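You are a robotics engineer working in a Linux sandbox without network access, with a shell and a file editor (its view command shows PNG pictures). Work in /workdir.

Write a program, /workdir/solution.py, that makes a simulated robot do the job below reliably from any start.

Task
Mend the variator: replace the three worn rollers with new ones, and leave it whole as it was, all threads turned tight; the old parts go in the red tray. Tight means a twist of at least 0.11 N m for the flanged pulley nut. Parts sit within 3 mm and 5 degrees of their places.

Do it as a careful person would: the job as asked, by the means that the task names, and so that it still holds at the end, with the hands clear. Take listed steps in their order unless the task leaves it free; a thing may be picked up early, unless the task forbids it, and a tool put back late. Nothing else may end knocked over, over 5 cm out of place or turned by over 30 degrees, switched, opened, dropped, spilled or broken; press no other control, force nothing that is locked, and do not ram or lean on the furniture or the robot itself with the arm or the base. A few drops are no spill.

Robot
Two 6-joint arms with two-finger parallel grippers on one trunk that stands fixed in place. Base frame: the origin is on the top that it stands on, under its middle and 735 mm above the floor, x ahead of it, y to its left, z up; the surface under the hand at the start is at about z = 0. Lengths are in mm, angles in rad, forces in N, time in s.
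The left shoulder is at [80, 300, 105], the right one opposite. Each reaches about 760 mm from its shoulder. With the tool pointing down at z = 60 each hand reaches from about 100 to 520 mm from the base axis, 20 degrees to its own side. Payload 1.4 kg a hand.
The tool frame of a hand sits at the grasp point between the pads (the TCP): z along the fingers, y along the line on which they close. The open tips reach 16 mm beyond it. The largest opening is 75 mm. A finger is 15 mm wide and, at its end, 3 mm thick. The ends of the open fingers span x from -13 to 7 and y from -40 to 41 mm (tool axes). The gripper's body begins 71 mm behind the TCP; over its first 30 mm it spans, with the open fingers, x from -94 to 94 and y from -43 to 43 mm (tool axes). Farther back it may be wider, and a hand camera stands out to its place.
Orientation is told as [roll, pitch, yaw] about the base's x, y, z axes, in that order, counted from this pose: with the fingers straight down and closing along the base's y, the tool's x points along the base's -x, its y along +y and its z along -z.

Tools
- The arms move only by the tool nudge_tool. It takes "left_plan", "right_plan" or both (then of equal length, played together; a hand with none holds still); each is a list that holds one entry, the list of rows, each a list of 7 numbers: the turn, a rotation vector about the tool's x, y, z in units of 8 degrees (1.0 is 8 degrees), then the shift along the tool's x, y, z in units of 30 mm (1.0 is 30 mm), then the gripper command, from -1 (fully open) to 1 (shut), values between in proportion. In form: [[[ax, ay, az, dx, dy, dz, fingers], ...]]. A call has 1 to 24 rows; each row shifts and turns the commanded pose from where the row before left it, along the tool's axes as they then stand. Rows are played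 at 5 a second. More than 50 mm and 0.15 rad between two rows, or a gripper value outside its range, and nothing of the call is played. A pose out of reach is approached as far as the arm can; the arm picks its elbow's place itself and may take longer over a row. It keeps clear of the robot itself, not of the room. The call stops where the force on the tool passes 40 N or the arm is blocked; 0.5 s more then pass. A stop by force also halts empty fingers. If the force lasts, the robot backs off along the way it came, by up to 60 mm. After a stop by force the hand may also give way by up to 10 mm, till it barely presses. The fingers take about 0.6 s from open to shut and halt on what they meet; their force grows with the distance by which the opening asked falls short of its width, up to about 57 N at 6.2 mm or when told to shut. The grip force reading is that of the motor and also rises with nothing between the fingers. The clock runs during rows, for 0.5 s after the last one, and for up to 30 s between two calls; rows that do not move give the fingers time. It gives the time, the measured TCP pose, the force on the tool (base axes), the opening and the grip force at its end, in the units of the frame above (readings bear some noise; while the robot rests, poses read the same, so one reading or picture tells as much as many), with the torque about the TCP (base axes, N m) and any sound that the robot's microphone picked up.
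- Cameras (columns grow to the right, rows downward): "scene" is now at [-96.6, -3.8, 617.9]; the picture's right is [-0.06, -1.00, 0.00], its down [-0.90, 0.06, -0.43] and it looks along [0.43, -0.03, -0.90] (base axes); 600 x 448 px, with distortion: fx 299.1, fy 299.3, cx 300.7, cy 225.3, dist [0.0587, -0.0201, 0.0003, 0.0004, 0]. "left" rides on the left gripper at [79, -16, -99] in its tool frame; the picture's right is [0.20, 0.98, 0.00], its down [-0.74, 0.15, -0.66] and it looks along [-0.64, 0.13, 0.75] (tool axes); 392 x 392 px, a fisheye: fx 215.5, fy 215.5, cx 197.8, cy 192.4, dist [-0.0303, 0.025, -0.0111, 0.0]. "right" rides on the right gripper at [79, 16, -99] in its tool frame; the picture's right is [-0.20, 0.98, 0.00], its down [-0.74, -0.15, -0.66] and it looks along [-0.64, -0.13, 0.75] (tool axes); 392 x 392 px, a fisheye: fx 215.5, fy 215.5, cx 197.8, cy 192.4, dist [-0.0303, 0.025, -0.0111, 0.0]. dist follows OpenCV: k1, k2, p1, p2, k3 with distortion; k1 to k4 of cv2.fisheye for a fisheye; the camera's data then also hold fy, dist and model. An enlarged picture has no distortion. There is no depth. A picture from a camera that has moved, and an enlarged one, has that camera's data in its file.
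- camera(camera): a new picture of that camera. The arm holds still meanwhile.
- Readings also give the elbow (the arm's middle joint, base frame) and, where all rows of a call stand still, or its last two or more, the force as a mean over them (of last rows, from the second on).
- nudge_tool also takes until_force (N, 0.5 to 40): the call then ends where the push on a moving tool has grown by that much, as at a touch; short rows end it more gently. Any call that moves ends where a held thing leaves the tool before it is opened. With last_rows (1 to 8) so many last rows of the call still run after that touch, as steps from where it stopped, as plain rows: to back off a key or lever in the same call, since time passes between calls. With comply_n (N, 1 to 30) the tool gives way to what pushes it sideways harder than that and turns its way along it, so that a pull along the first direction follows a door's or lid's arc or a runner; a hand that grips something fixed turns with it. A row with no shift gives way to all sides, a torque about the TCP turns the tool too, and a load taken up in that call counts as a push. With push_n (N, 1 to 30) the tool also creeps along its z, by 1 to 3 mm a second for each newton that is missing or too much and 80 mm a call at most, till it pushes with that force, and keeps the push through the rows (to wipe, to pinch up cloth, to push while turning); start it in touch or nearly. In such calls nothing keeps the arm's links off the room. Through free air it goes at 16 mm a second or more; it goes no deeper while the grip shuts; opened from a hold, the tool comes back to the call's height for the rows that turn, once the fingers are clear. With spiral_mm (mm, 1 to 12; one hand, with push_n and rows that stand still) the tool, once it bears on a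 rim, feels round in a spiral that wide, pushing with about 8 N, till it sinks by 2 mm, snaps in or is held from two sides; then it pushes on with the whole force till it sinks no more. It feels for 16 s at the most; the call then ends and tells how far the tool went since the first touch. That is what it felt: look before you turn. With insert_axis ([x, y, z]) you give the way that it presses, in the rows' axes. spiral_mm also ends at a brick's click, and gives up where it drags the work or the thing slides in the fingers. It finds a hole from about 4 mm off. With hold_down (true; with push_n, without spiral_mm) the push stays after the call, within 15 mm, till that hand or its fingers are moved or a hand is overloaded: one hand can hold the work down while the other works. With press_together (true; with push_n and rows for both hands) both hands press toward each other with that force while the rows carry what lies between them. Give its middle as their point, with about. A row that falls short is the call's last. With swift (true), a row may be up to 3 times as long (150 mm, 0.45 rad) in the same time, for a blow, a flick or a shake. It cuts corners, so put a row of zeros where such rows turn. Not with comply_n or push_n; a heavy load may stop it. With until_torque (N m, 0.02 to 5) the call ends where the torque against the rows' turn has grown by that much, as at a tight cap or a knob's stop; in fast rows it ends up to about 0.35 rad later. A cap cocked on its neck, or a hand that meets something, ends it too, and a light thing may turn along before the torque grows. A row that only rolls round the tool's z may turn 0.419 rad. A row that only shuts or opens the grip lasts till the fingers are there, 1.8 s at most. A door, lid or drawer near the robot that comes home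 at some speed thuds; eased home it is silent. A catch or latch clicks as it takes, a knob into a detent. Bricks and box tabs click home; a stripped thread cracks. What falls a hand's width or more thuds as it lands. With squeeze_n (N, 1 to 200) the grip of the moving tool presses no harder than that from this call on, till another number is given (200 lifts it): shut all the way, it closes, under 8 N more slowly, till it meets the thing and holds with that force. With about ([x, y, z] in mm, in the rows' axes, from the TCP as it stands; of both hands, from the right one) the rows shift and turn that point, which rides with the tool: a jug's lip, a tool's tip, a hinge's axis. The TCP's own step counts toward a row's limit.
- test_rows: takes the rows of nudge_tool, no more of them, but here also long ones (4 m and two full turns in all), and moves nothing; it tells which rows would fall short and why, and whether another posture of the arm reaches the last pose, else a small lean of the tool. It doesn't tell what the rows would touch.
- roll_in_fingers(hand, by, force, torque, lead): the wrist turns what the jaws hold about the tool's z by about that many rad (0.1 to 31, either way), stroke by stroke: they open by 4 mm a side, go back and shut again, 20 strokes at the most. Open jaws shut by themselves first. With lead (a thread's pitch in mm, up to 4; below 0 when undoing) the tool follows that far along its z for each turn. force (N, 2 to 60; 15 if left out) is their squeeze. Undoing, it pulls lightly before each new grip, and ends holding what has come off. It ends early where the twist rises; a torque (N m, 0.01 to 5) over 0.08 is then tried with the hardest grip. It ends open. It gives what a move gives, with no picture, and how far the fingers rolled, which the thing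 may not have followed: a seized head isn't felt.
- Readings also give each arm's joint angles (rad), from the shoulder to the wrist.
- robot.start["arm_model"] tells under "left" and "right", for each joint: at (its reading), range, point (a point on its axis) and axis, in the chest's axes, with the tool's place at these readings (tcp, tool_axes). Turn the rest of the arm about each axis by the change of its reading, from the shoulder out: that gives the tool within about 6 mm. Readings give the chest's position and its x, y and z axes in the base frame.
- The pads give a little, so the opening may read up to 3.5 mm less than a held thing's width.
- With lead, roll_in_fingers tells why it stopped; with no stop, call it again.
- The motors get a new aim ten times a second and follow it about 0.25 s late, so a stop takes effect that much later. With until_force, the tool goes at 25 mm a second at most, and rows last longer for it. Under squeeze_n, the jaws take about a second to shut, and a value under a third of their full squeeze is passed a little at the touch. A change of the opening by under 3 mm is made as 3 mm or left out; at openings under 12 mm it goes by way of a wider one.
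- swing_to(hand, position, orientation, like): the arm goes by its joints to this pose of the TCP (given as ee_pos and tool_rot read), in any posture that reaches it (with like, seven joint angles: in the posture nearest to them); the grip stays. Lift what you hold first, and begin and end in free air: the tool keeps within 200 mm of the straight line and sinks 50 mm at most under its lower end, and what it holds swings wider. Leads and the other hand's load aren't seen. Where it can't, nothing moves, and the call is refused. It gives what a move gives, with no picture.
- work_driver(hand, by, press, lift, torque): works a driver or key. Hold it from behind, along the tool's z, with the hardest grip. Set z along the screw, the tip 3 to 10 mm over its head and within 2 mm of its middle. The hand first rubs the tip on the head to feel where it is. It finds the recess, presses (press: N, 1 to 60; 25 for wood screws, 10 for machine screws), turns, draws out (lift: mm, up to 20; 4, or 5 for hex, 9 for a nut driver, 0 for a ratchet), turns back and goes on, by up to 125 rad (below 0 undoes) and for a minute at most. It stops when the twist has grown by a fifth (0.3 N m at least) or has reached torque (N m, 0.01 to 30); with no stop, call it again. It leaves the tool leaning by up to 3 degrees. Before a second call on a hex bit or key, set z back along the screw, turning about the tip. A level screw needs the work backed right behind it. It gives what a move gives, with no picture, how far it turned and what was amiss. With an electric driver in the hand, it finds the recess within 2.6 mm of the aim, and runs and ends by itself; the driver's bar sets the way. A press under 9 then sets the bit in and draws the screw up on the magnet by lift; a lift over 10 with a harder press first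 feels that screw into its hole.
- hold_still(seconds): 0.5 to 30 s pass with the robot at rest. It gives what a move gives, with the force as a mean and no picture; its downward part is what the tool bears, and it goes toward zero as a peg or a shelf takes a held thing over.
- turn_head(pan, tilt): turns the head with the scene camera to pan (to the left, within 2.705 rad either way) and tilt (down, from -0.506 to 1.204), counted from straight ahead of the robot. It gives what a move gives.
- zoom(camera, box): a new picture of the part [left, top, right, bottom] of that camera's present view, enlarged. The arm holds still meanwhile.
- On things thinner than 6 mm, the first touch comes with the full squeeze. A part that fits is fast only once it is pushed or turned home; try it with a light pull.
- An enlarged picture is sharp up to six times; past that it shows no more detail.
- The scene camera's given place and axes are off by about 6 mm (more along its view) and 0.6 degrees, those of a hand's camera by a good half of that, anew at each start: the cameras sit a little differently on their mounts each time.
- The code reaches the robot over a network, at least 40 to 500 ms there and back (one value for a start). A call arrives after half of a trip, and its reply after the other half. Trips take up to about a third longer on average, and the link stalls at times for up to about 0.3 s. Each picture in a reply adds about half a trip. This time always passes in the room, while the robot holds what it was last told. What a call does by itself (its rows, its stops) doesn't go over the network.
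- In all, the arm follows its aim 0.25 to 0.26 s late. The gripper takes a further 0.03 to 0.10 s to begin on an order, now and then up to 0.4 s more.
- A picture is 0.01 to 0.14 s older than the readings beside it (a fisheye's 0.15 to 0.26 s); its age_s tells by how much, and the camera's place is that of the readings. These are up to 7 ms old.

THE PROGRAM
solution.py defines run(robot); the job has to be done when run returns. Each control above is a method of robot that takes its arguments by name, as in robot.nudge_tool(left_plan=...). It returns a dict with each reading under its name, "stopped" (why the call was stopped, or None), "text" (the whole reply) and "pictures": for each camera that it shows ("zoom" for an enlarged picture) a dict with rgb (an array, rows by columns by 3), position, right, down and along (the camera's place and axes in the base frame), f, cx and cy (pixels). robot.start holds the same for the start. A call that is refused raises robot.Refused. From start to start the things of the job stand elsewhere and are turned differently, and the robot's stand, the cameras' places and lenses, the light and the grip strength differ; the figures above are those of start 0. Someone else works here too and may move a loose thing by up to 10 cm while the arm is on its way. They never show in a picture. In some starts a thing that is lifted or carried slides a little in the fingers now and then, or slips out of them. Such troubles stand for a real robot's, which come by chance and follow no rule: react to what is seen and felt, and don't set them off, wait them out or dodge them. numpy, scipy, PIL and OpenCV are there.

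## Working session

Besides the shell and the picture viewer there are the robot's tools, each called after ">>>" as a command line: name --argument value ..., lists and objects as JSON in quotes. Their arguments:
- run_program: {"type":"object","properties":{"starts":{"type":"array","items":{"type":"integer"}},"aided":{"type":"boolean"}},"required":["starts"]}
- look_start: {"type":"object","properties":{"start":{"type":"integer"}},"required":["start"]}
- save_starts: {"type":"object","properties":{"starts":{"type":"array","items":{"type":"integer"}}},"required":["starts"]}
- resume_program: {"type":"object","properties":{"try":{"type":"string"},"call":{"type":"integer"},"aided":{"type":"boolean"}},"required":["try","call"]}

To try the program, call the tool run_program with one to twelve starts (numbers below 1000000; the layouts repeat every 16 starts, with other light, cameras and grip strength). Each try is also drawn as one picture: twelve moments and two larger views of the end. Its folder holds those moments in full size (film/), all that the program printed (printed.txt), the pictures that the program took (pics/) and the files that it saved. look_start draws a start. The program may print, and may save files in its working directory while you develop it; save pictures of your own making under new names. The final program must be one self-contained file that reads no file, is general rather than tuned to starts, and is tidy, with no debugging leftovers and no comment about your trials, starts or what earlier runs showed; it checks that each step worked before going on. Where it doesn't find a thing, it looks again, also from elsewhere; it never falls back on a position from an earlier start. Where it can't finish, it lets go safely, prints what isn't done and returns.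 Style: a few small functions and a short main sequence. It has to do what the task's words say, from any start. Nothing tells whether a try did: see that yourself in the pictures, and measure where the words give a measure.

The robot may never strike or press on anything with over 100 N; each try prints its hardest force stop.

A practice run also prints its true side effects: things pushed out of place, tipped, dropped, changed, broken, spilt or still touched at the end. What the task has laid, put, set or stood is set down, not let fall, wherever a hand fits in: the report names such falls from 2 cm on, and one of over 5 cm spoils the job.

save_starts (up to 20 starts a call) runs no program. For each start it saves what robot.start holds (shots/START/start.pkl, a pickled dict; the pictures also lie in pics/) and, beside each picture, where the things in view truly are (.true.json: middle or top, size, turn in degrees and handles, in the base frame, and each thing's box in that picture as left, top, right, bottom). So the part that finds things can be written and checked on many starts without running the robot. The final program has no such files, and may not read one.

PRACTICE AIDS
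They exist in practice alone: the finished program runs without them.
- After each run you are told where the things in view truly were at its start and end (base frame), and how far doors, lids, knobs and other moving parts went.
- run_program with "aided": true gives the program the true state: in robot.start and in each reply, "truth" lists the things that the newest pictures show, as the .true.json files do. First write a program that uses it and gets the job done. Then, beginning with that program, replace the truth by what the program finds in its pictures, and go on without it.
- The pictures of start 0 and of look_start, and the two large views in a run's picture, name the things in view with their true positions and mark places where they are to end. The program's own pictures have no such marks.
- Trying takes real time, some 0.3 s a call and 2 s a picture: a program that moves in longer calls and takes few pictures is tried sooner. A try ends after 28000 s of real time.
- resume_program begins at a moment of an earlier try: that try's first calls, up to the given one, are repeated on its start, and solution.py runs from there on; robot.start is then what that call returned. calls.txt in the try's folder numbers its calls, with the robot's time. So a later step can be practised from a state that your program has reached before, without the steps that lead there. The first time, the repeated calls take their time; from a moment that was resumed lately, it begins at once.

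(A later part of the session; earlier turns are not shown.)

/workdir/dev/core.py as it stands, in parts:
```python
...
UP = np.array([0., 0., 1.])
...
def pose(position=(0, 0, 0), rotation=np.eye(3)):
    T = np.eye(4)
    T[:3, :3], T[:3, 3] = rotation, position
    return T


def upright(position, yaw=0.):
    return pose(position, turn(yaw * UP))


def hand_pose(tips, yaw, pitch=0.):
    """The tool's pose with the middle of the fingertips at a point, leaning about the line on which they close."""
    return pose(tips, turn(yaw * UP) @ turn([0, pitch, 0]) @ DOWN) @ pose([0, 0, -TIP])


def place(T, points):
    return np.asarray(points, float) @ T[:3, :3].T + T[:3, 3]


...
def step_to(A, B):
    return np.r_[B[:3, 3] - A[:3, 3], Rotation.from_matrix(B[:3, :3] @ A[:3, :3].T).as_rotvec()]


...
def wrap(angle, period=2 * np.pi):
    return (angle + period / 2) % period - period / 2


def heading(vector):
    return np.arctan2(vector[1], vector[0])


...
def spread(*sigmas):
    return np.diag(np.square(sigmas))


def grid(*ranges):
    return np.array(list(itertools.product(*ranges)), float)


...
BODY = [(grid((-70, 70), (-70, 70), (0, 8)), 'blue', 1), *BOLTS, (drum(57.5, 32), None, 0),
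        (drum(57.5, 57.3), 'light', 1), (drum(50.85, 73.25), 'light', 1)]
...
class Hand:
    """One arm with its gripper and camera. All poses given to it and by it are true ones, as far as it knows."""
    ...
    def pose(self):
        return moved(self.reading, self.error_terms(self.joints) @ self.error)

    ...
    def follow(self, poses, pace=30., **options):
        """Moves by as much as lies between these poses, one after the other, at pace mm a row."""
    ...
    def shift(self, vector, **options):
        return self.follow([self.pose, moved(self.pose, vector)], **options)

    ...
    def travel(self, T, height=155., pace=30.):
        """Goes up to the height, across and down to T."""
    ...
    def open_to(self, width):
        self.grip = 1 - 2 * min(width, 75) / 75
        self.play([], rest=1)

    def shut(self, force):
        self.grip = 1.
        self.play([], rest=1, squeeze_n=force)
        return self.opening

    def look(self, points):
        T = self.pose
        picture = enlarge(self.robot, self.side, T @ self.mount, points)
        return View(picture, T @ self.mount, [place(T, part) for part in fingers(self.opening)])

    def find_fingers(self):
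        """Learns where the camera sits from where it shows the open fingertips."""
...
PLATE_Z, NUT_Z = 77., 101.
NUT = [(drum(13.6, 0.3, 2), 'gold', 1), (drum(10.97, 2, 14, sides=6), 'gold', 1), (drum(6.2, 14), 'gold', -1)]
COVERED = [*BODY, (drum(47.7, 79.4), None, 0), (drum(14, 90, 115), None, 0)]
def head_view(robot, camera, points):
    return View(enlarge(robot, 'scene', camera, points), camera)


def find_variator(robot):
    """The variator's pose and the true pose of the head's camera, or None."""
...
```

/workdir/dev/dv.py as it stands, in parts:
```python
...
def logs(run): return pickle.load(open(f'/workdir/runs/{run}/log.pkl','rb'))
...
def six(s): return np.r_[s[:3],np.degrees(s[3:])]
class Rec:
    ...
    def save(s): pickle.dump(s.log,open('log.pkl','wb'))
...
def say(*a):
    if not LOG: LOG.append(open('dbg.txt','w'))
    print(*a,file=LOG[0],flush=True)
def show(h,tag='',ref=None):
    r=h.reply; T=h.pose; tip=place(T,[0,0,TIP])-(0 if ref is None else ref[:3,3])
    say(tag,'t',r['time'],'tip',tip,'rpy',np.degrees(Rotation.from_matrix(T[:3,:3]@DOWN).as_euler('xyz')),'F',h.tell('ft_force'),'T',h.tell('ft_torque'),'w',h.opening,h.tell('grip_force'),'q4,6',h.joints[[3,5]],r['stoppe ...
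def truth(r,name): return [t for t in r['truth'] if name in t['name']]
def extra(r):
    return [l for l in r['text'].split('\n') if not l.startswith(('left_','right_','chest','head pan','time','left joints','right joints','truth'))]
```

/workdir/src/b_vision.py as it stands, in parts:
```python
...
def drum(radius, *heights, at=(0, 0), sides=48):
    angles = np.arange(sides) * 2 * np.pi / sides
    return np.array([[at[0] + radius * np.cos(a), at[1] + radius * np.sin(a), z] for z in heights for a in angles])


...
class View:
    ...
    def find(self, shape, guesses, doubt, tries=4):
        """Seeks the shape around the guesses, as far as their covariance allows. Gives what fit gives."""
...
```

```bash
cd /workdir; wc -l src/*.py dev/*.py; cat src/a_geom.py src/b_vision.py
```

```text
   83 src/a_geom.py
  162 src/b_vision.py
  182 src/c_hand.py
   33 src/d_scene.py
   43 dev/base.py
    3 dev/build.py
  460 dev/core.py
   45 dev/dv.py
   32 dev/fit.py
   33 dev/kin.py
   44 dev/loc.py
   12 dev/mont.py
    8 dev/rp.py
   12 dev/t1.py
   62 dev/t2.py
   12 dev/t3.py
   38 dev/t4.py
   22 dev/t5.py
   19 dev/t6.py
   17 dev/t7.py
   29 dev/t8.py
    5 dev/t9.py
   59 dev/vis.py
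 1415 total
"""Mends a scooter variator: nut and ramp plate off, worn rollers out, new ones in, plate and nut back on.

Lengths are in mm and angles in rad; poses are 4 x 4 matrices. The arms' readings are some millimetres and degrees
off, so each hand keeps an estimate of its error, which it renews whenever its camera sees the variator.
"""
import itertools

import cv2
import numpy as np
from scipy.ndimage import map_coordinates
from scipy.spatial.transform import Rotation

UP = np.array([0., 0., 1.])
DOWN = np.diag([-1., 1., -1.])
TIP = 16.


class Trouble(Exception):
    """A step has failed and cannot be mended."""


# ---------------------------------------------------------------- poses

def turn(vector):
    return cv2.Rodrigues(np.asarray(vector, float))[0]


def pose(position=(0, 0, 0), rotation=np.eye(3)):
    T = np.eye(4)
    T[:3, :3], T[:3, 3] = rotation, position
    return T


def upright(position, yaw=0.):
    return pose(position, turn(yaw * UP))


def hand_pose(tips, yaw, pitch=0.):
    """The tool's pose with the middle of the fingertips at a point, leaning about the line on which they close."""
    return pose(tips, turn(yaw * UP) @ turn([0, pitch, 0]) @ DOWN) @ pose([0, 0, -TIP])


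def place(T, points):
    return np.asarray(points, float) @ T[:3, :3].T + T[:3, 3]


def moved(T, step):
    """T shifted by step[:3] and turned on the spot by step[3:], both in the base's axes."""
    step = np.r_[step, np.zeros(6 - len(step))]
    return pose(T[:3, 3] + step[:3], turn(step[3:]) @ T[:3, :3])


def step_to(A, B):
    return np.r_[B[:3, 3] - A[:3, 3], Rotation.from_matrix(B[:3, :3] @ A[:3, :3].T).as_rotvec()]


def carried(offset):
    """The matrix that takes a small step of a body at one point to its step at another point, offset from it."""
    M = np.eye(6)
    M[:3, 3:] = np.cross(np.eye(3), offset).T
    return M


def wrap(angle, period=2 * np.pi):
    return (angle + period / 2) % period - period / 2


def heading(vector):
    return np.arctan2(vector[1], vector[0])


def flat(angle):
    return np.array([np.cos(angle), np.sin(angle), 0.])


def spread(*sigmas):
    return np.diag(np.square(sigmas))


def grid(*ranges):
    return np.array(list(itertools.product(*ranges)), float)


# ---------------------------------------------------------------- shapes
# A shape is a list of convex parts, each covering those before it: (corners, colour, sign). The sign tells whether
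# the part shows more (1) or less (-1) of the colour than what lies around it; a part without a colour only covers.

def drum(radius, *heights, at=(0, 0), sides=48):
    angles = np.arange(sides) * 2 * np.pi / sides
    return np.array([[at[0] + radius * np.cos(a), at[1] + radius * np.sin(a), z] for z in heights for a in angles])


def fingers(opening):
    """The corners of the two fingers' ends and of their roots, in the tool's frame."""
    end = [(x, y, z) for x, z in ((6.3, 15.5), (4.5, 16), (-5.1, 16)) for y in (0.15, 3)]
    knee = [(x, y, -9) for x in (7.5, -25.3) for y in (0.15, 6.5)]
    root = [(x, y, -64) for x in (11, -62) for y in (0.15, 28)]
    return [(np.array(part) + [0, opening / 2, 0]) * [1, side, 1] for part in (end + knee, knee + root) for side in (-1, 1)]


BOLTS = [(drum(5.3, 10, 12.4, at=at, sides=12), 'blue', -1) for at in grid((-59, 59), (-59, 59))]
BODY = [(grid((-70, 70), (-70, 70), (0, 8)), 'blue', 1), *BOLTS, (drum(57.5, 32), None, 0),
        (drum(57.5, 57.3), 'light', 1), (drum(50.85, 73.25), 'light', 1)]


# ---------------------------------------------------------------- pictures

class View:
    """An enlarged picture, the pose of its camera, and the parts that hide things in it."""

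    def __init__(self, picture, camera, covers=()):
        self.camera, self.covers = camera, list(covers)
        self.f, self.middle = picture['f'], np.array([picture['cx'], picture['cy']])
        r, g, b = cv2.GaussianBlur(picture['rgb'].astype(np.float32), (0, 0), 0.7).transpose(2, 0, 1)
        self.colours = dict(light=(r + g + b) / 3, blue=b - r, gold=(r + g) / 2 - b, green=g - (r + b) / 2,
                            red=r - (g + b) / 2, warm=r)
        self.size = np.array(r.shape[::-1])

    def project(self, points):
        seen = (points - self.camera[:3, 3]) @ self.camera[:3, :3]
        return self.f * seen[..., :2] / np.maximum(seen[..., 2:], 1) + self.middle

    def point_at(self, pixel, height):
        ray = self.camera[:3, :3] @ np.r_[(np.asarray(pixel) - self.middle) / self.f, 1]
        return self.camera[:3, 3] + ray * (height - self.camera[2, 3]) / ray[2]

    def sample(self, colour, pixels):
        return map_coordinates(self.colours[colour], [pixels[..., 1], pixels[..., 0]], order=1, mode='nearest')

    def share(self, colour):
        return self.colours[colour] / (self.colours['light'] + 8)

    def holds(self, pixels, margin=3):
        return ((pixels >= margin) & (pixels < self.size - 1 - margin)).all(-1)

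    def hull(self, corners):
        pixels = self.project(corners).clip(-2e4, 2e4)
        order = cv2.convexHull(pixels.astype(np.float32), returnPoints=False)[:, 0]
        return corners[order], pixels[order]

    def outline(self, shape, T, spacing=5):
        """The shape's visible edges: for each part its points, their outward pixel normals, colour and sign."""
        hidden, edges = np.zeros(self.size[::-1], np.uint8), []
        shape = shape(place(np.linalg.inv(T), self.camera[:3, 3])) if callable(shape) else shape
        parts = [(place(T, corners), colour, sign) for corners, colour, sign in shape]
        for corners, colour, sign in reversed(parts + [(cover, None, 0) for cover in self.covers]):
            ends, pixels = self.hull(corners)
            if colour:
                sides = np.roll(pixels, -1, 0) - pixels
                run = np.r_[0, np.cumsum(np.linalg.norm(sides, axis=1))]
                at = np.interp(np.arange(0.5, run[-1], max(spacing, run[-1] / 400)), run, np.arange(len(run)))
                k = at.astype(int)
                points = ends[k] + (at - k)[:, None] * (np.roll(ends, -1, 0) - ends)[k]
                normals = sides[k][:, ::-1] * [1, -1] / np.diff(run)[k, None]
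                u = self.project(points)
                free = self.holds(u)
                free[free] = hidden[tuple(u[free].round().astype(int).T[::-1])] == 0
                edges.append((points[free], normals[free], colour, sign))
            cv2.fillConvexPoly(hidden, pixels.round().astype(np.int32), 1)
            cv2.polylines(hidden, [pixels.round().astype(np.int32)], True, 1, 4)
        return edges

    def contrast(self, colour, pixels, normals, gap):
        inner, outer = pixels - gap * normals, pixels + gap * normals
        level = (self.sample('light', inner) + self.sample('light', outer)) / 2 + 15
        return (self.sample(colour, inner) - self.sample(colour, outer)) / level

    def scores(self, shape, T, steps=np.zeros((1, 6)), gap=2.):
        """How well the shape's edges show, from -1 to 1, with T moved by each of the small steps."""
        marks = []
        for points, normals, colour, sign in self.outline(shape, T, 3 + gap):
            shifted = points + steps[:, None, :3] + np.cross(steps[:, None, 3:], points - T[:3, 3])
            marks.append(np.tanh(3 * sign * self.contrast(colour, self.project(shifted), normals, gap)))
        marks = np.concatenate(marks, 1)
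        return marks.sum(1) / max(marks.shape[1], 10)

    def find(self, shape, guesses, doubt, tries=4):
        """Seeks the shape around the guesses, as far as their covariance allows. Gives what fit gives."""
        steps = np.random.default_rng(0).multivariate_normal(np.zeros(6), 2 * doubt, 300 + 2000 // len(guesses))
        steps[0] = 0
        middle = guesses[0][:3, 3]
        gap = np.clip(0.3 * self.project(middle + steps[:, :3]).std(0).max(), 2, 14)
        marks = np.array([self.scores(shape, T, steps, gap) for T in guesses])
        reaches = [reach for reach in (18, 12, 8, 5) if reach < 2 * gap] + [3, 3, 2, 2]
        fits = [self.fit(shape, guesses[k], doubt, moved(guesses[k], steps[j]), reaches)
                for k, j in zip(*np.unravel_index(np.argsort(-marks, None)[:tries], marks.shape))]
        return max(fits, key=lambda fit: fit[2])

    def match(self, shape, T, reach):
        """Seeks each edge point of the shape within reach pixels: points, normals, pixels found, how many sought."""
        offsets = np.arange(-reach - 0.5, reach + 0.6, 0.5)
        found, sought = [], 0
        for points, normals, colour, sign in self.outline(shape, T):
            line = self.project(points)[:, None] + offsets[:, None] * normals[:, None]
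            rise = sign * (self.sample(colour, line - 0.5 * normals[:, None])
                           - self.sample(colour, line + 0.5 * normals[:, None]))
            k = np.argmax(rise * np.exp(-0.5 * (offsets / reach) ** 2), 1).clip(1, len(offsets) - 2)
            i = np.arange(len(k))
            before, peak, after = rise[i, k - 1], rise[i, k], rise[i, k + 1]
            fine = 0.25 * np.clip((before - after) / np.minimum(before - 2 * peak + after, -1e-6), -2, 2)
            pixels = line[i, k] + fine[:, None] * normals
            good = (peak >= 0.9 * np.maximum(before, after)) & (sign * self.contrast(colour, pixels, normals, 1.5) > 0.07)
            found.append((points[good], normals[good], pixels[good]))
            sought += len(points)
        return *map(np.concatenate, zip(*found)), sought

    def fit(self, shape, guess, doubt, start=None, reaches=(8, 5, 3, 2, 2)):
        """Lays the shape onto its edges, given a guess with its covariance: pose, covariance, share of edges met."""
        T, prior = guess if start is None else start, np.linalg.inv(doubt)
        tiny = np.array([0.05] * 3 + [5e-4] * 3)
        for reach in reaches:
            points, normals, pixels, sought = self.match(shape, T, reach)
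            own = place(np.linalg.inv(T), points)

            def misses(T):
                return ((self.project(place(T, own)) - pixels) * normals).sum(1)

            for _ in range(4):
                miss = misses(T)
                slope = np.array([misses(moved(T, step)) - miss for step in np.diag(tiny)]).T / tiny
                weight = 1 / (1 + (miss / max(0.4, reach / 5)) ** 2) / max(0.7, reach / 3) ** 2
                firmness = slope.T * weight @ slope + prior
                T = moved(T, np.linalg.solve(firmness, prior @ step_to(T, guess) - slope.T * weight @ miss))
        return T, np.linalg.inv(firmness), np.sum(np.abs(misses(T)) < 0.8 + self.f / 2000) / max(sought, 20)


def lens_pose(picture):
    axes = np.array([picture['right'], picture['down'], picture['along']], float).T
    return pose(picture['position'], Rotation.from_matrix(axes).as_matrix())


def enlarge(robot, name, camera, points):
    """An enlarged picture of the part of a camera's view that holds the points."""
    lens = robot.start['pictures'][name]
    seen = place(np.linalg.inv(camera), points)
    off = np.linalg.norm(seen[:, :2], axis=1, keepdims=True) + 1e-9
    angle = np.arctan2(off, seen[:, 2:])
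    radius = angle if lens.get('model') == 'fisheye' else np.tan(np.minimum(angle, 1.3))
    size = np.array(lens['rgb'].shape[1::-1])
    pixels = (lens['f'] * radius * seen[:, :2] / off + [lens['cx'], lens['cy']]).clip(0, size)
    extent = size * np.clip(max(np.ptp(pixels, axis=0) / size), 1 / 6, 1)
    corner = ((pixels.min(0) + pixels.max(0) - extent) / 2).clip(0, size - extent)
    return robot.zoom(camera=name, box=[int(v) for v in (*corner, *(corner + extent))])['pictures']['zoom']
```

```bash
cd /workdir; cat src/c_hand.py src/d_scene.py; cat dev/dv.py dev/build.py dev/rp.py; cat solution.py
```

```text
# ---------------------------------------------------------------- hands

class Hand:
    """One arm with its gripper and camera. All poses given to it and by it are true ones, as far as it knows."""

    JOINTS = [0, 1, 3, 4, 5, 6]
    PLAY = np.radians([0.2, 0.15, 0.2, 0.3, 0.3, 0.3])

    def __init__(self, robot, side):
        self.robot, self.side, self.reply, self.grip = robot, side, robot.start, -1.
        model, chest = robot.start['arm_model'][side], np.array(robot.start['chest position'])
        self.axes, self.pivots, self.rest, self.limits = (np.array(model[key])[self.JOINTS]
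                                                          for key in ('axis', 'point', 'at', 'range'))
        self.pivots += chest
        self.home = self.reading
        self.mount = np.linalg.inv(self.reading) @ lens_pose(robot.start['pictures'][side])
        # The error's terms: joint offsets, sag, play, the tool's own offset, and that of the whole bench.
        self.error = np.zeros(30)
        self.doubt = spread(*np.radians([1, 1, 1, 1.5, 2.5, 3.5]), *np.radians([0, 1, 5, 10, 5, 0]) / 1000, *self.PLAY,
                            1, 1, 1, *[0.007] * 3, 4, 4, 2, 0.005, 0.005, 0.012)

    def tell(self, name):
        return np.array(self.reply[f'{self.side}_{name}'], float)

    @property
    def reading(self):
        return pose(self.tell('ee_pos'), Rotation.from_euler('xyz', self.tell('tool_rot')).as_matrix() @ DOWN)

    @property
    def joints(self):
        return self.tell('joint angles')[self.JOINTS]

    @property
    def opening(self):
        return float(self.tell('gripper_width'))

    @property
    def pose(self):
        return moved(self.reading, self.error_terms(self.joints) @ self.error)

    def chain(self, joints):
        """The tool's pose at these joint angles, and its step for a turn of each joint."""
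        T, axes, pivots = np.eye(4), [], []
        for axis, pivot, angle in zip(self.axes, self.pivots, joints - self.rest):
            axes.append(T[:3, :3] @ axis)
            pivots.append(place(T, pivot))
            R = turn(axis * angle)
            T = T @ pose(pivot - R @ pivot, R)
        T = T @ self.home
        return T, np.c_[np.cross(axes, T[:3, 3] - np.array(pivots)), axes].T

    def error_terms(self, joints):
        T, J = self.chain(joints)
        lever = (carried(T[:3, :3] @ [-44, 0, -90]) @ J)[2]
        return np.hstack([J, J * lever, J, np.kron(np.eye(2), T[:3, :3]), carried(T[:3, 3] - [250, 0, 0])])

    def solve(self, T):
        """The joint readings that bring the tool to T, and how far they stay from their limits (below 0: out of reach)."""
        bearing = heading(T[:3, 3] - self.pivots[0])
        roll = wrap(heading(T[:3, 1]) - np.pi / 2 - bearing)
        joints = np.array([bearing * self.axes[0, 2], 0.3, 1.5, 1.3, np.pi / 2, roll * self.axes[5, 2]])
        for _ in range(25):
            at, J = self.chain(joints)
            miss = step_to(moved(at, self.error_terms(joints) @ self.error), T)
            change = np.linalg.lstsq(J, miss, rcond=None)[0]
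            joints = joints + change / max(1, np.abs(change).max() / 0.4)
            if np.abs(change).max() < 2e-4:
                return joints, min(np.min(joints - self.limits[:, 0]), np.min(self.limits[:, 1] - joints))
        return joints, -1.

    def reaches(self, *poses, slack=0.03):
        return all(self.solve(T)[1] > slack for T in poses)

    def leaned(self, T):
        """T, with the fingers leaning away from the shoulder if the wrist cannot bend far enough for it."""
        for _ in range(30):
            joints, slack = self.solve(T)
            if joints[3] < self.limits[3, 1] - 0.02 and slack > -1:
                break
            T = moved(T, np.r_[0, 0, 0, -0.02 * flat(heading(T[:3, 3] - self.pivots[0]) + np.pi / 2)])
        return T

    def call(self, name, **arguments):
        before = self.joints
        self.reply = getattr(self.robot, name)(**arguments)
        change = np.linalg.norm(self.joints - before)
        keep = np.ones(30)
        keep[12:18] = np.exp(-change / 0.6)
        self.error *= keep
        self.doubt *= np.outer(keep, keep)
        self.doubt[12:18, 12:18] += spread(*self.PLAY) * (1 - keep[12] ** 2 + min(0.1, change * 20))
        return self.reply['stopped']

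    def play(self, steps, rest=1, **options):
        """Plays steps given in the tool's own axes; tells why it was stopped, if it was."""
        steps = [*steps, *[np.zeros(6)] * rest]
        rows = [[*map(float, np.r_[step[3:] / np.radians(8), step[:3] / 30]), float(self.grip)] for step in steps]
        for first in range(0, len(rows), 24):
            if stopped := self.call('nudge_tool', **{f'{self.side}_plan': [rows[first:first + 24]]}, **options):
                return stopped
        return None

    def follow(self, poses, pace=30., **options):
        """Moves by as much as lies between these poses, one after the other, at pace mm a row."""
        aims = [self.chain(self.solve(T)[0])[0] for T in poses]
        steps = []
        for A, B in itertools.pairwise(aims):
            whole = step_to(A, B)
            count = int(max(np.linalg.norm(whole[:3]) / pace, np.linalg.norm(whole[3:]) / 0.14)) + 1
            way = [moved(A, whole * k / count) for k in range(count + 1)]
            steps += [step_to(np.eye(4), np.linalg.inv(a) @ b) for a, b in itertools.pairwise(way)]
        return self.play(steps, **options)

    def shift(self, vector, **options):
        return self.follow([self.pose, moved(self.pose, vector)], **options)

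    def go(self, T, within=None, **options):
        """Moves straight to T; with within, it goes on correcting till it is that near."""
        stopped = self.follow([self.pose, T], **options)
        for _ in range(5 if within else 0):
            miss = step_to(self.pose, T)
            if stopped or np.linalg.norm(miss * [1, 1, 0.5, 40, 40, 40]) < within:
                break
            stopped = self.follow([self.pose, moved(self.pose, 0.8 * miss)], **options)
        return stopped

    def travel(self, T, height=155., pace=30.):
        """Goes up to the height, across and down to T."""
        start = self.pose
        ends = [self.leaned(moved(E, max(0, height - E[2, 3]) * UP)) for E in (start, T)]
        first, last = (self.solve(E)[0] for E in ends)
        count = int(max(np.abs(last - first).max() / 0.13, np.linalg.norm(ends[1][:3, 3] - ends[0][:3, 3]) / pace)) + 1
        way = []
        for part in np.linspace(0, 1, count + 1)[1:-1]:
            joints = first + part * (last - first)
            turned = moved(self.chain(joints)[0], self.error_terms(joints) @ self.error)
            way.append(self.leaned(pose(ends[0][:3, 3] * (1 - part) + ends[1][:3, 3] * part, turned[:3, :3])))
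        if stopped := self.follow([start, ends[0], *way, ends[1], self.leaned(T)], pace + 5):
            raise Trouble(f'the {self.side} arm was stopped on its way: {stopped}')

    def open_to(self, width):
        self.grip = 1 - 2 * min(width, 75) / 75
        self.play([], rest=1)

    def shut(self, force):
        self.grip = 1.
        self.play([], rest=1, squeeze_n=force)
        return self.opening

    def look(self, points):
        T = self.pose
        picture = enlarge(self.robot, self.side, T @ self.mount, points)
        return View(picture, T @ self.mount, [place(T, part) for part in fingers(self.opening)])

    def find_fingers(self):
        """Learns where the camera sits from where it shows the open fingertips."""
        parts = fingers(self.opening)
        shape = [(part, 'warm', -1) for part in parts[:2]] + [(part, None, 0) for part in parts[2:]]
        view = View(enlarge(self.robot, self.side, self.mount, grid((25, -20), (-55, 55), [TIP])), self.mount)
        T, _, met = view.find(shape, [pose()], spread(3.5, 3.5, 3.5, 1e-4, 1e-4, 1e-4))
        if met > 0.6:
            self.mount = np.linalg.inv(T) @ self.mount
        return met > 0.6

    def sight(self, shape, T, also=np.zeros((0, 3))):
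        """Looks at a shape whose pose is known and learns the arm's error from it. Gives the view, or None."""
        view = self.look(np.vstack([place(T, drum(82, 0, sides=8)), place(T, drum(58, 95, sides=8)), also]))
        slope = -carried(T[:3, 3] - self.pose[:3, 3]) @ self.error_terms(self.joints)
        doubt = slope @ self.doubt @ slope.T + spread(*[0.05] * 3, *[3e-4] * 3)
        seen, left, met = view.find(shape, [T], doubt)
        self.met = met
        if met < 0.4:
            return None
        gain = self.doubt @ slope.T @ np.linalg.inv(doubt)
        self.doubt = self.doubt - gain @ (doubt - left) @ gain.T
        back, true = T @ np.linalg.inv(seen), T @ np.linalg.inv(seen) @ self.pose
        for _ in range(2):
            self.error = self.error - gain @ carried(T[:3, 3] - true[:3, 3]) @ step_to(self.pose, true)
        view.camera, view.covers = back @ view.camera, [place(back, cover) for cover in view.covers]
        return view


# ---------------------------------------------------------------- the bench as the head sees it

PLATE_Z, NUT_Z = 77., 101.
NUT = [(drum(13.6, 0.3, 2), 'gold', 1), (drum(10.97, 2, 14, sides=6), 'gold', 1), (drum(6.2, 14), 'gold', -1)]
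COVERED = [*BODY, (drum(47.7, 79.4), None, 0), (drum(14, 90, 115), None, 0)]


def head_view(robot, camera, points):
    return View(enlarge(robot, 'scene', camera, points), camera)


def find_variator(robot):
    """The variator's pose and the true pose of the head's camera, or None."""
    camera = lens_pose(robot.camera(camera='scene')['pictures']['scene'])
    view = head_view(robot, camera, grid((40, 520), (-330, 330), [0]))
    steps = grid(np.arange(-140, 190, 5), np.arange(-260, 260, 5), *[[0]] * 4)
    turns = [upright([250, 0, 0], yaw) for yaw in np.radians(np.arange(-45, 45, 6))]
    marks = np.array([view.scores(COVERED, T, steps, 4) for T in turns])
    k, j = np.unravel_index(marks.argmax(), marks.shape)
    rough = moved(turns[k], steps[j])
    view = head_view(robot, camera, place(rough, drum(115, 0, 90, sides=8)))
    seen, _, met = view.find(COVERED, [rough], spread(6, 6, 4, 0.008, 0.008, 0.06))
    if met < 0.5:
        return None
    # The variator stands upright on the table, so what is seen of its height and tilt is the camera's error.
    off = carried(camera[:3, 3] - seen[:3, 3])
    doubt = np.linalg.inv(off) @ spread(3.5, 3.5, 4.5, 0.006, 0.006, 0.006) @ np.linalg.inv(off).T
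    tilt = step_to(upright([*seen[:2, 3], 0], heading(seen[:3, 0])), seen)[2:5]
    true = moved(seen, -doubt[:, 2:5] @ np.linalg.solve(doubt[2:5, 2:5], tilt))
    variator = upright([*true[:2, 3], 0], heading(true[:3, 0]))
    return variator, variator @ np.linalg.inv(seen) @ camera


"""dev helpers on top of core"""
from core import *
import pickle
np.set_printoptions(precision=2,suppress=True,linewidth=200)
def logs(run): return pickle.load(open(f'/workdir/runs/{run}/log.pkl','rb'))
def readpose(r,side): return pose(r[side+'_ee_pos'],Rotation.from_euler('xyz',r[side+'_tool_rot']).as_matrix()@DOWN)
def zooms(run):
    last=None
    for i,(n,kw,r) in enumerate(logs(run)):
        if 'left_ee_pos' in r: last=r
        if n=='zoom': yield i,kw,r['pictures']['zoom'],last
def overlay(rgb,v,items,sc=2,gain=1.):
    im=cv2.resize(np.clip(rgb*float(gain),0,255).astype(np.uint8),None,fx=sc,fy=sc,interpolation=cv2.INTER_CUBIC)
    k=0
    for shape,T in items:
        for P,n,c,s in v.outline(shape,T):
            col=[(255,0,0),(0,255,255),(255,255,0),(255,0,255)][k%4]; k+=1
            for u in (v.project(P)+.5)*sc-.5: cv2.circle(im,(int(round(u[0]*4)),int(round(u[1]*4))),4,col,-1,cv2.LINE_AA,2)
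    return im
def tile(ims,cols,out='/workdir/pics/a.png'):
    h=max(i.shape[0] for i in ims);w=max(i.shape[1] for i in ims)
    W=np.zeros((h*((len(ims)+cols-1)//cols),w*min(cols,len(ims)),3),np.uint8)
    for k,i in enumerate(ims):
        if i.ndim==2: i=np.dstack([i]*3)
        W[k//cols*h:k//cols*h+i.shape[0],k%cols*w:k%cols*w+i.shape[1]]=i
    cv2.imwrite(out,W[...,::-1])
def six(s): return np.r_[s[:3],np.degrees(s[3:])]
class Rec:
    def __init__(s,robot): s._r=robot; s.start=robot.start; s.Refused=robot.Refused; s.log=[('start',{},robot.start)]
    def __getattr__(s,n):
        f=getattr(s._r,n)
        def g(**kw):
            r=f(**kw); s.log.append((n,kw,r)); return r
        return g
    def save(s): pickle.dump(s.log,open('log.pkl','wb'))
LOG=[]
def say(*a):
    if not LOG: LOG.append(open('dbg.txt','w'))
    print(*a,file=LOG[0],flush=True)
def show(h,tag='',ref=None):
    r=h.reply; T=h.pose; tip=place(T,[0,0,TIP])-(0 if ref is None else ref[:3,3])
    say(tag,'t',r['time'],'tip',tip,'rpy',np.degrees(Rotation.from_matrix(T[:3,:3]@DOWN).as_euler('xyz')),'F',h.tell('ft_force'),'T',h.tell('ft_torque'),'w',h.opening,h.tell('grip_force'),'q4,6',h.joints[[3,5]],r['stopped'] or '')
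def truth(r,name): return [t for t in r['truth'] if name in t['name']]
def extra(r):
    return [l for l in r['text'].split('\n') if not l.startswith(('left_','right_','chest','head pan','time','left joints','right joints','truth'))]
import glob
src=''.join(open(f).read() for f in sorted(glob.glob('/workdir/src/[a-z]_*.py')))
open('/workdir/dev/core.py','w').write(src)
"""replays a logged run to the code"""
from dv import *
class Replay:
    def __init__(s,run): s.L=logs(run); s.start=s.L[0][2]; s.i=0; s.Refused=ValueError
    def __getattr__(s,n):
        def g(**kw):
            s.i+=1; m,k,r=s.L[s.i]; assert m==n,(s.i,m,n); s.last=r; return r
        return g
import sys; sys.path.insert(0,'/workdir/dev')
from dv import *
def run(robot):
    robot=Rec(robot)
    try: go(robot)
    finally: robot.save()
def go(robot):
    V,cam=find_variator(robot)
    h=Hand(robot,'left'); h.find_fingers()
    b=heading(V[:3,3]-h.pivots[0])
    def sight(tag):
        p=h.pose; v=h.sight(COVERED,V); say(tag,'met',round(h.met,2),six(step_to(p,h.pose))); return v
    for a in(0,1.2,-1.2):
        h.travel(hand_pose(V[:3,3]+142*UP,b+a)); sight(a)
    def nut(z):
        v=h.look(place(V,drum(20,z,z+15)))
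        N,c,met=v.find(NUT,[V@upright(z*UP,a) for a in np.radians(np.arange(-30,30,6))],spread(.5,.5,1.5,.01,.01,.06)); say('  nut',six(step_to(V,N)),round(met,2),[(t['centre'][2],t['yaw']) for t in truth(h.reply,'pulley')]); return N
    N=nut(NUT_Z)
    a0=b-1.57; a0+=wrap(heading(N[:3,0])-a0,np.pi/3)
    h.open_to(32); z=NUT_Z
    G=lambda a,z: hand_pose(V[:3,3]+(z+4.5)*UP,a)
    h.go(G(a0,z+14),0.6); sight('above')
    for k in range(12):
        h.go(G(a0,z),0.6,pace=8); sight('at'); h.go(G(a0,z),0.6)
        h.shut(40); show(h,f'{k} shut',V)
        st=h.follow([G(a0+s*np.pi,z+s*.7) for s in np.linspace(0,1,24)]); show(h,'turned',V); say(extra(h.reply))
        if k>=2:
            p=h.pose; h.shift(3*UP); show(h,'pull',V)
            if h.pose[2,3]-p[2,3]>1.8: break
            h.shift(-3*UP)
        h.open_to(32); sight('end'); N=nut(z+.7); z=N[2,3]+.5
        a1=a0; a1+=wrap(heading(N[:3,0])-a1,np.pi/3)
        h.follow([h.pose]+[G(a0+np.pi+s*(a1-a0-np.pi),z) for s in np.linspace(0,1,24)[1:]]); a0=a1
    nut(z+3)
```

```bash
cd /workdir; ls runs runs/008_start0 runs/008_start0/pics | head -90; tail -30 runs/008_start0/dbg.txt; tail -12 runs/008_start0/calls.txt | cut -c1-200
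```

```text
runs:
002_start1
003_start0
004_start0
005_start0
006_start0
006_start2
007_start0
008_start0

runs/008_start0:
calls.txt
dbg.txt
film
film.png
log.pkl
pics
printed.txt
solution.py

runs/008_start0/pics:
000_left.json
000_left.png
000_right.json
000_right.png
000_scene.json
000_scene.png
001_scene.json
001_scene.png
002_zoom.json
002_zoom.png
003_zoom.json
003_zoom.png
004_zoom.json
004_zoom.png
007_zoom.json
007_zoom.png
010_zoom.json
010_zoom.png
014_zoom.json
014_zoom.png
015_zoom.json
015_zoom.png
025_zoom.json
025_zoom.png
033_zoom.json
033_zoom.png
045_zoom.json
045_zoom.png
046_zoom.json
046_zoom.png
052_zoom.json
052_zoom.png
059_zoom.json
059_zoom.png
060_zoom.json
060_zoom.png
067_zoom.json
067_zoom.png
076_zoom.json
076_zoom.png
077_zoom.json
077_zoom.png
086_zoom.json
086_zoom.png
094_zoom.json
094_zoom.png
095_zoom.json
095_zoom.png
100_zoom.json
100_zoom.png
108_zoom.json
108_zoom.png
109_zoom.json
109_zoom.png
118_zoom.json
118_zoom.png
128_zoom.json
128_zoom.png
129_zoom.json
129_zoom.png
135_zoom.json
135_zoom.png
143_zoom.json
143_zoom.png
144_zoom.json
144_zoom.png
150_zoom.json
150_zoom.png
158_zoom.json
  nut [  0.17   0.32 105.82   0.57  -0.51  -5.88] 0.66 [(113.0, -96.0)]
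at met 0.97 [ 0.23  0.19 -0.46  0.06  0.08  0.13]
8 shut t 240.7 tip [  0.11   0.02 111.15] rpy [   0.06   -0.13 -126.11] F [-0.6  1.8  0.6] T [-0.11 -0.07  0.02] w 18.3 37.3 q4,6 [ 1.34 -0.98] 
turned t 246.3 tip [  0.41   0.85 112.02] rpy [ 0.69 -0.35 53.53] F [ 2.4 -1.8  0.6] T [ 0.02  0.01 -0.05] w 18.3 37.1 q4,6 [1.33 1.91] 
[]
pull t 247.6 tip [  0.51   1.15 112.14] rpy [ 0.69 -0.34 53.64] F [ 0.4 -0.3 -3. ] T [-0.04  0.   -0.07] w 18.3 36.9 q4,6 [1.33 1.91] 
end met 0.95 [-0.39 -0.14 -0.01  0.07 -0.07 -0.1 ]
  nut [  0.26   0.39 106.19   0.54  -0.54  -6.35] 0.66 [(114.0, 84.0)]
at met 0.99 [-0.11 -0.26  0.16 -0.03  0.04  0.02]
9 shut t 273.4 tip [  0.84   0.55 110.05] rpy [   0.03    0.21 -126.51] F [ 1.3 -1.5  0.8] T [ 0.   -0.02 -0.05] w 18.3 36.9 q4,6 [ 1.33 -0.98] 
turned t 279.1 tip [  0.31   0.08 110.27] rpy [ 0.5   0.27 53.14] F [ 1.5 -2.9 -0.2] T [ 0.15  0.02 -0.03] w 18.3 37.2 q4,6 [1.31 1.9 ] 
[]
pull t 280.3 tip [ -0.26  -0.08 110.29] rpy [ 0.5   0.16 53.25] F [ 0.4 -1.6 -0.4] T [ 0.01  0.02 -0.01] w 18.3 37.2 q4,6 [1.31 1.9 ] 
end met 0.96 [-0.32 -0.31  0.14 -0.07  0.06 -0.11]
  nut [  0.19   0.34 106.95   0.48  -0.54  -6.66] 0.66 [(115.0, -97.0)]
at met 0.97 [ 0.12  0.45 -0.3   0.04  0.    0.08]
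10 shut t 295.4 tip [ -0.56  -0.33 111.86] rpy [   0.09   -0.29 -127.19] F [-0.7  1.4 -0.4] T [-0.04  0.    0.04] w 18.3 36.8 q4,6 [ 1.34 -0.99] 
turned t 301.0 tip [  0.53   0.83 112.21] rpy [ 0.61 -0.21 52.04] F [ 0.9 -0.6  1.5] T [-0.1  -0.13  0.  ] w 18.3 36.8 q4,6 [1.33 1.88] 
[]
pull t 302.2 tip [  0.11   0.74 112.33] rpy [ 0.67 -0.21 52.15] F [-0.1  1.5  0.3] T [-0.14 -0.06 -0.05] w 18.3 36.7 q4,6 [1.33 1.89] 
end met 0.93 [ 0.45  0.41  0.32  0.13 -0.02  0.09]
  nut [  0.24   0.44 107.43   0.66  -0.42  -7.53] 0.67 [(115.0, 82.0)]
at met 0.97 [ 0.34  0.32 -0.54  0.07  0.02  0.2 ]
11 shut t 316.1 tip [ -0.08  -0.27 111.95] rpy [   0.31   -0.11 -128.16] F [ 2.1 -2.6  0.6] T [0.17 0.16 0.03] w 18.3 37.4 q4,6 [ 1.34 -1.01] 
turned t 321.8 tip [  0.27   0.18 112.4 ] rpy [ 0.14 -0.41 51.25] F [ 1.9 -1.9  0.4] T [ 0.12 -0.03 -0.03] w 18.3 37.6 q4,6 [1.32 1.87] 
[]
pull t 323.0 tip [  0.18   0.27 112.48] rpy [ 0.14 -0.42 51.25] F [ 1.1 -2.4  0.4] T [ 0.04 -0.02 -0.01] w 18.3 36.8 q4,6 [1.32 1.87] 
end met 0.95 [ 0.41  0.52  0.25  0.11 -0.08  0.14]
  nut [  0.27   0.4  108.01   0.59  -0.55  -8.52] 0.65 [(116.0, -99.0)]
  nut [ -0.65  -0.8  108.53  -0.74   0.36  -8.65] 0.63 [(116.0, -99.0)]
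183 312.9 s nudge_tool
184 313.2 s zoom
185 314.8 s nudge_tool
186 316.1 s nudge_tool
187 321.8 s nudge_tool
188 323.0 s nudge_tool
189 324.2 s nudge_tool
190 325.4 s nudge_tool
191 325.6 s zoom
192 326.4 s zoom
193 332.5 s nudge_tool
194 332.8 s zoom
```

View /workdir/start0/pics/000_scene.png

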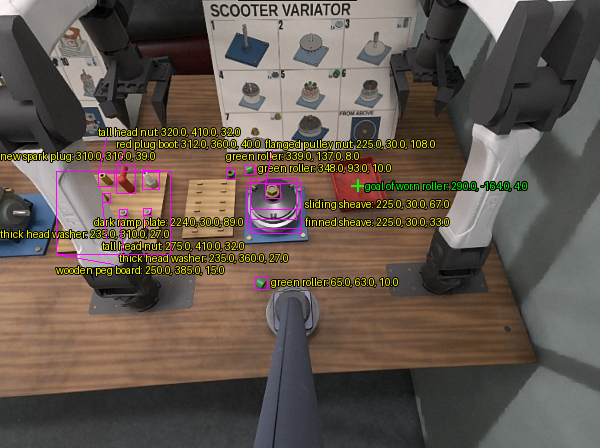

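```bash
cd /workdir; cat >> dev/dv.py <<'EOF'
class Resume(Rec):
    """answers the first n calls from an earlier log, then goes live"""
    def __init__(s,robot,run,n):
        s._r=robot; s.Refused=getattr(robot,'Refused',ValueError); s.old=logs(run); s.start=s.old[0][2]; s.log=[s.old[0]]; s.n=n
    def __getattr__(s,n):
        def g(**kw):
            i=len(s.log)
            if i<=s.n:
                m,k,r=s.old[i]; assert m==n,(i,m,n); kw=k
            else: r=getattr(s._r,n)(**kw)
            s.log.append((n,kw,r)); return r
        return g
EOF
cat > solution.py <<'EOF'
import sys; sys.path.insert(0,'/workdir/dev')
from dv import *
def run(robot):
    robot=Rec(robot)
    try: go(robot)
    finally: robot.save()
def go(robot):
    V,cam=find_variator(robot)
    h=Hand(robot,'left'); h.find_fingers()
    b=heading(V[:3,3]-h.pivots[0])
    def sight(tag,shape=COVERED):
        p=h.pose; v=h.sight(shape,V); say(len(robot.log)-1,tag,'met',round(h.met,2),six(step_to(p,h.pose))); return v
    for a in(0,1.2,-1.2):
        h.travel(hand_pose(V[:3,3]+142*UP,b+a)); sight(a)
    def nut(z):
        v=h.look(place(V,drum(20,z,z+15)))
        N,c,met=v.find(NUT,[V@upright(z*UP,a) for a in np.radians(np.arange(-30,30,6))],spread(.5,.5,1.5,.01,.01,.06)); say('  nut',six(step_to(V,N)),round(met,2),[(t['centre'][2],t['yaw']) for t in truth(h.reply,'pulley')]); return N
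    N=nut(NUT_Z)
    mid=b-0.1; yaw=heading(N[:3,0]); z=NUT_Z
    G=lambda a,z: hand_pose(V[:3,3]+(z+4.5)*UP,a)
    a0=mid-1.35+wrap(yaw-mid+1.35,np.pi/3)
    h.open_to(32)
    h.go(G(a0,z+14),0.6); sight('above')
    h.go(G(a0,z),0.6,pace=8); sight('at')
    for k in range(26):
        h.go(G(a0,z),0.8)
        h.shut(40); show(h,f'{k} shut',V)
        by=mid+np.pi/2-a0
        st=h.follow([G(a0+s*by,z+s*by*.2) for s in np.linspace(0,1,24)]); show(h,'turned',V); say(len(robot.log)-1,extra(h.reply))
        z+=by*1.25/2/np.pi; yaw=a0+by-0.012
        if k>=11:
            p=h.pose; h.shift(5*UP); show(h,'pull',V)
            if h.pose[2,3]-p[2,3]>2: break
            h.shift(-5*UP)
        h.open_to(32)
        a1=a0+by; a0=mid-1.35+wrap(yaw-mid+1.35,np.pi/3)
        h.follow([h.pose]+[G(a1+s*(a0-a1),z) for s in np.linspace(0,1,24)[1:]])
        if k%4==3: sight('end'); N=nut(z); yaw=heading(N[:3,0]); a0=mid-1.35+wrap(yaw-mid+1.35,np.pi/3)
    say('z',z)
    h.shift(18*UP,pace=6); show(h,'lifted',V); sight('lifted')
    h.look(place(h.pose,grid((-22,22),(-22,22),(0,25))))
    P=np.array([385.,215,0]); a=heading(P-h.pivots[0])
    h.travel(hand_pose(P+30*UP,a)); show(h,'over park')
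    h.go(hand_pose(P+14*UP,a),1); show(h,'low')
    for k in range(7):
        h.shift(-2.5*UP); show(h,'down')
    h.open_to(32); h.shift(30*UP); h.look(place(pose(P),drum(30,0,15))); say(len(robot.log)-1,truth(h.reply,'pulley'))
    a=mid+np.pi/2
    h.open_to(45); h.travel(hand_pose(V[:3,3]+135*UP,a)); sight('plate')
    h.look(place(V,drum(50,80,115)))
    h.go(hand_pose(V[:3,3]+106*UP,a),0.6); sight('plate')
    h.go(hand_pose(V[:3,3]+92*UP,a),0.6,pace=8); sight('plate'); show(h,'at plate',V)
    h.shut(40); show(h,'shut',V)
    for k in range(5):
        h.shift(10*UP,pace=4); show(h,'up',V)
    sight('up',BODY)
    P=np.array([105.,160,0]); a=heading(P-h.pivots[0])+0.8
    h.travel(hand_pose(P+45*UP,a),height=160); show(h,'over park')
    h.go(hand_pose(P+26*UP,a),1); show(h,'low')
    for k in range(8):
        h.shift(-2.5*UP); show(h,'down')
    h.open_to(45); h.shift(40*UP); h.look(place(pose(P),drum(55,0,25))); say(len(robot.log)-1,truth(h.reply,'ramp'))
    for a in (0,1.3,-1.3):
        h.travel(hand_pose(V[:3,3]+135*UP,mid+a)); sight('open',BODY); h.look(place(V,drum(52,70,90)))
    h.travel(h.home); head_view(robot,cam,place(V,drum(70,0,110)))
    say(h.reply['truth'])
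EOF
python3 dev/build.py
```

```text
(no output)
```

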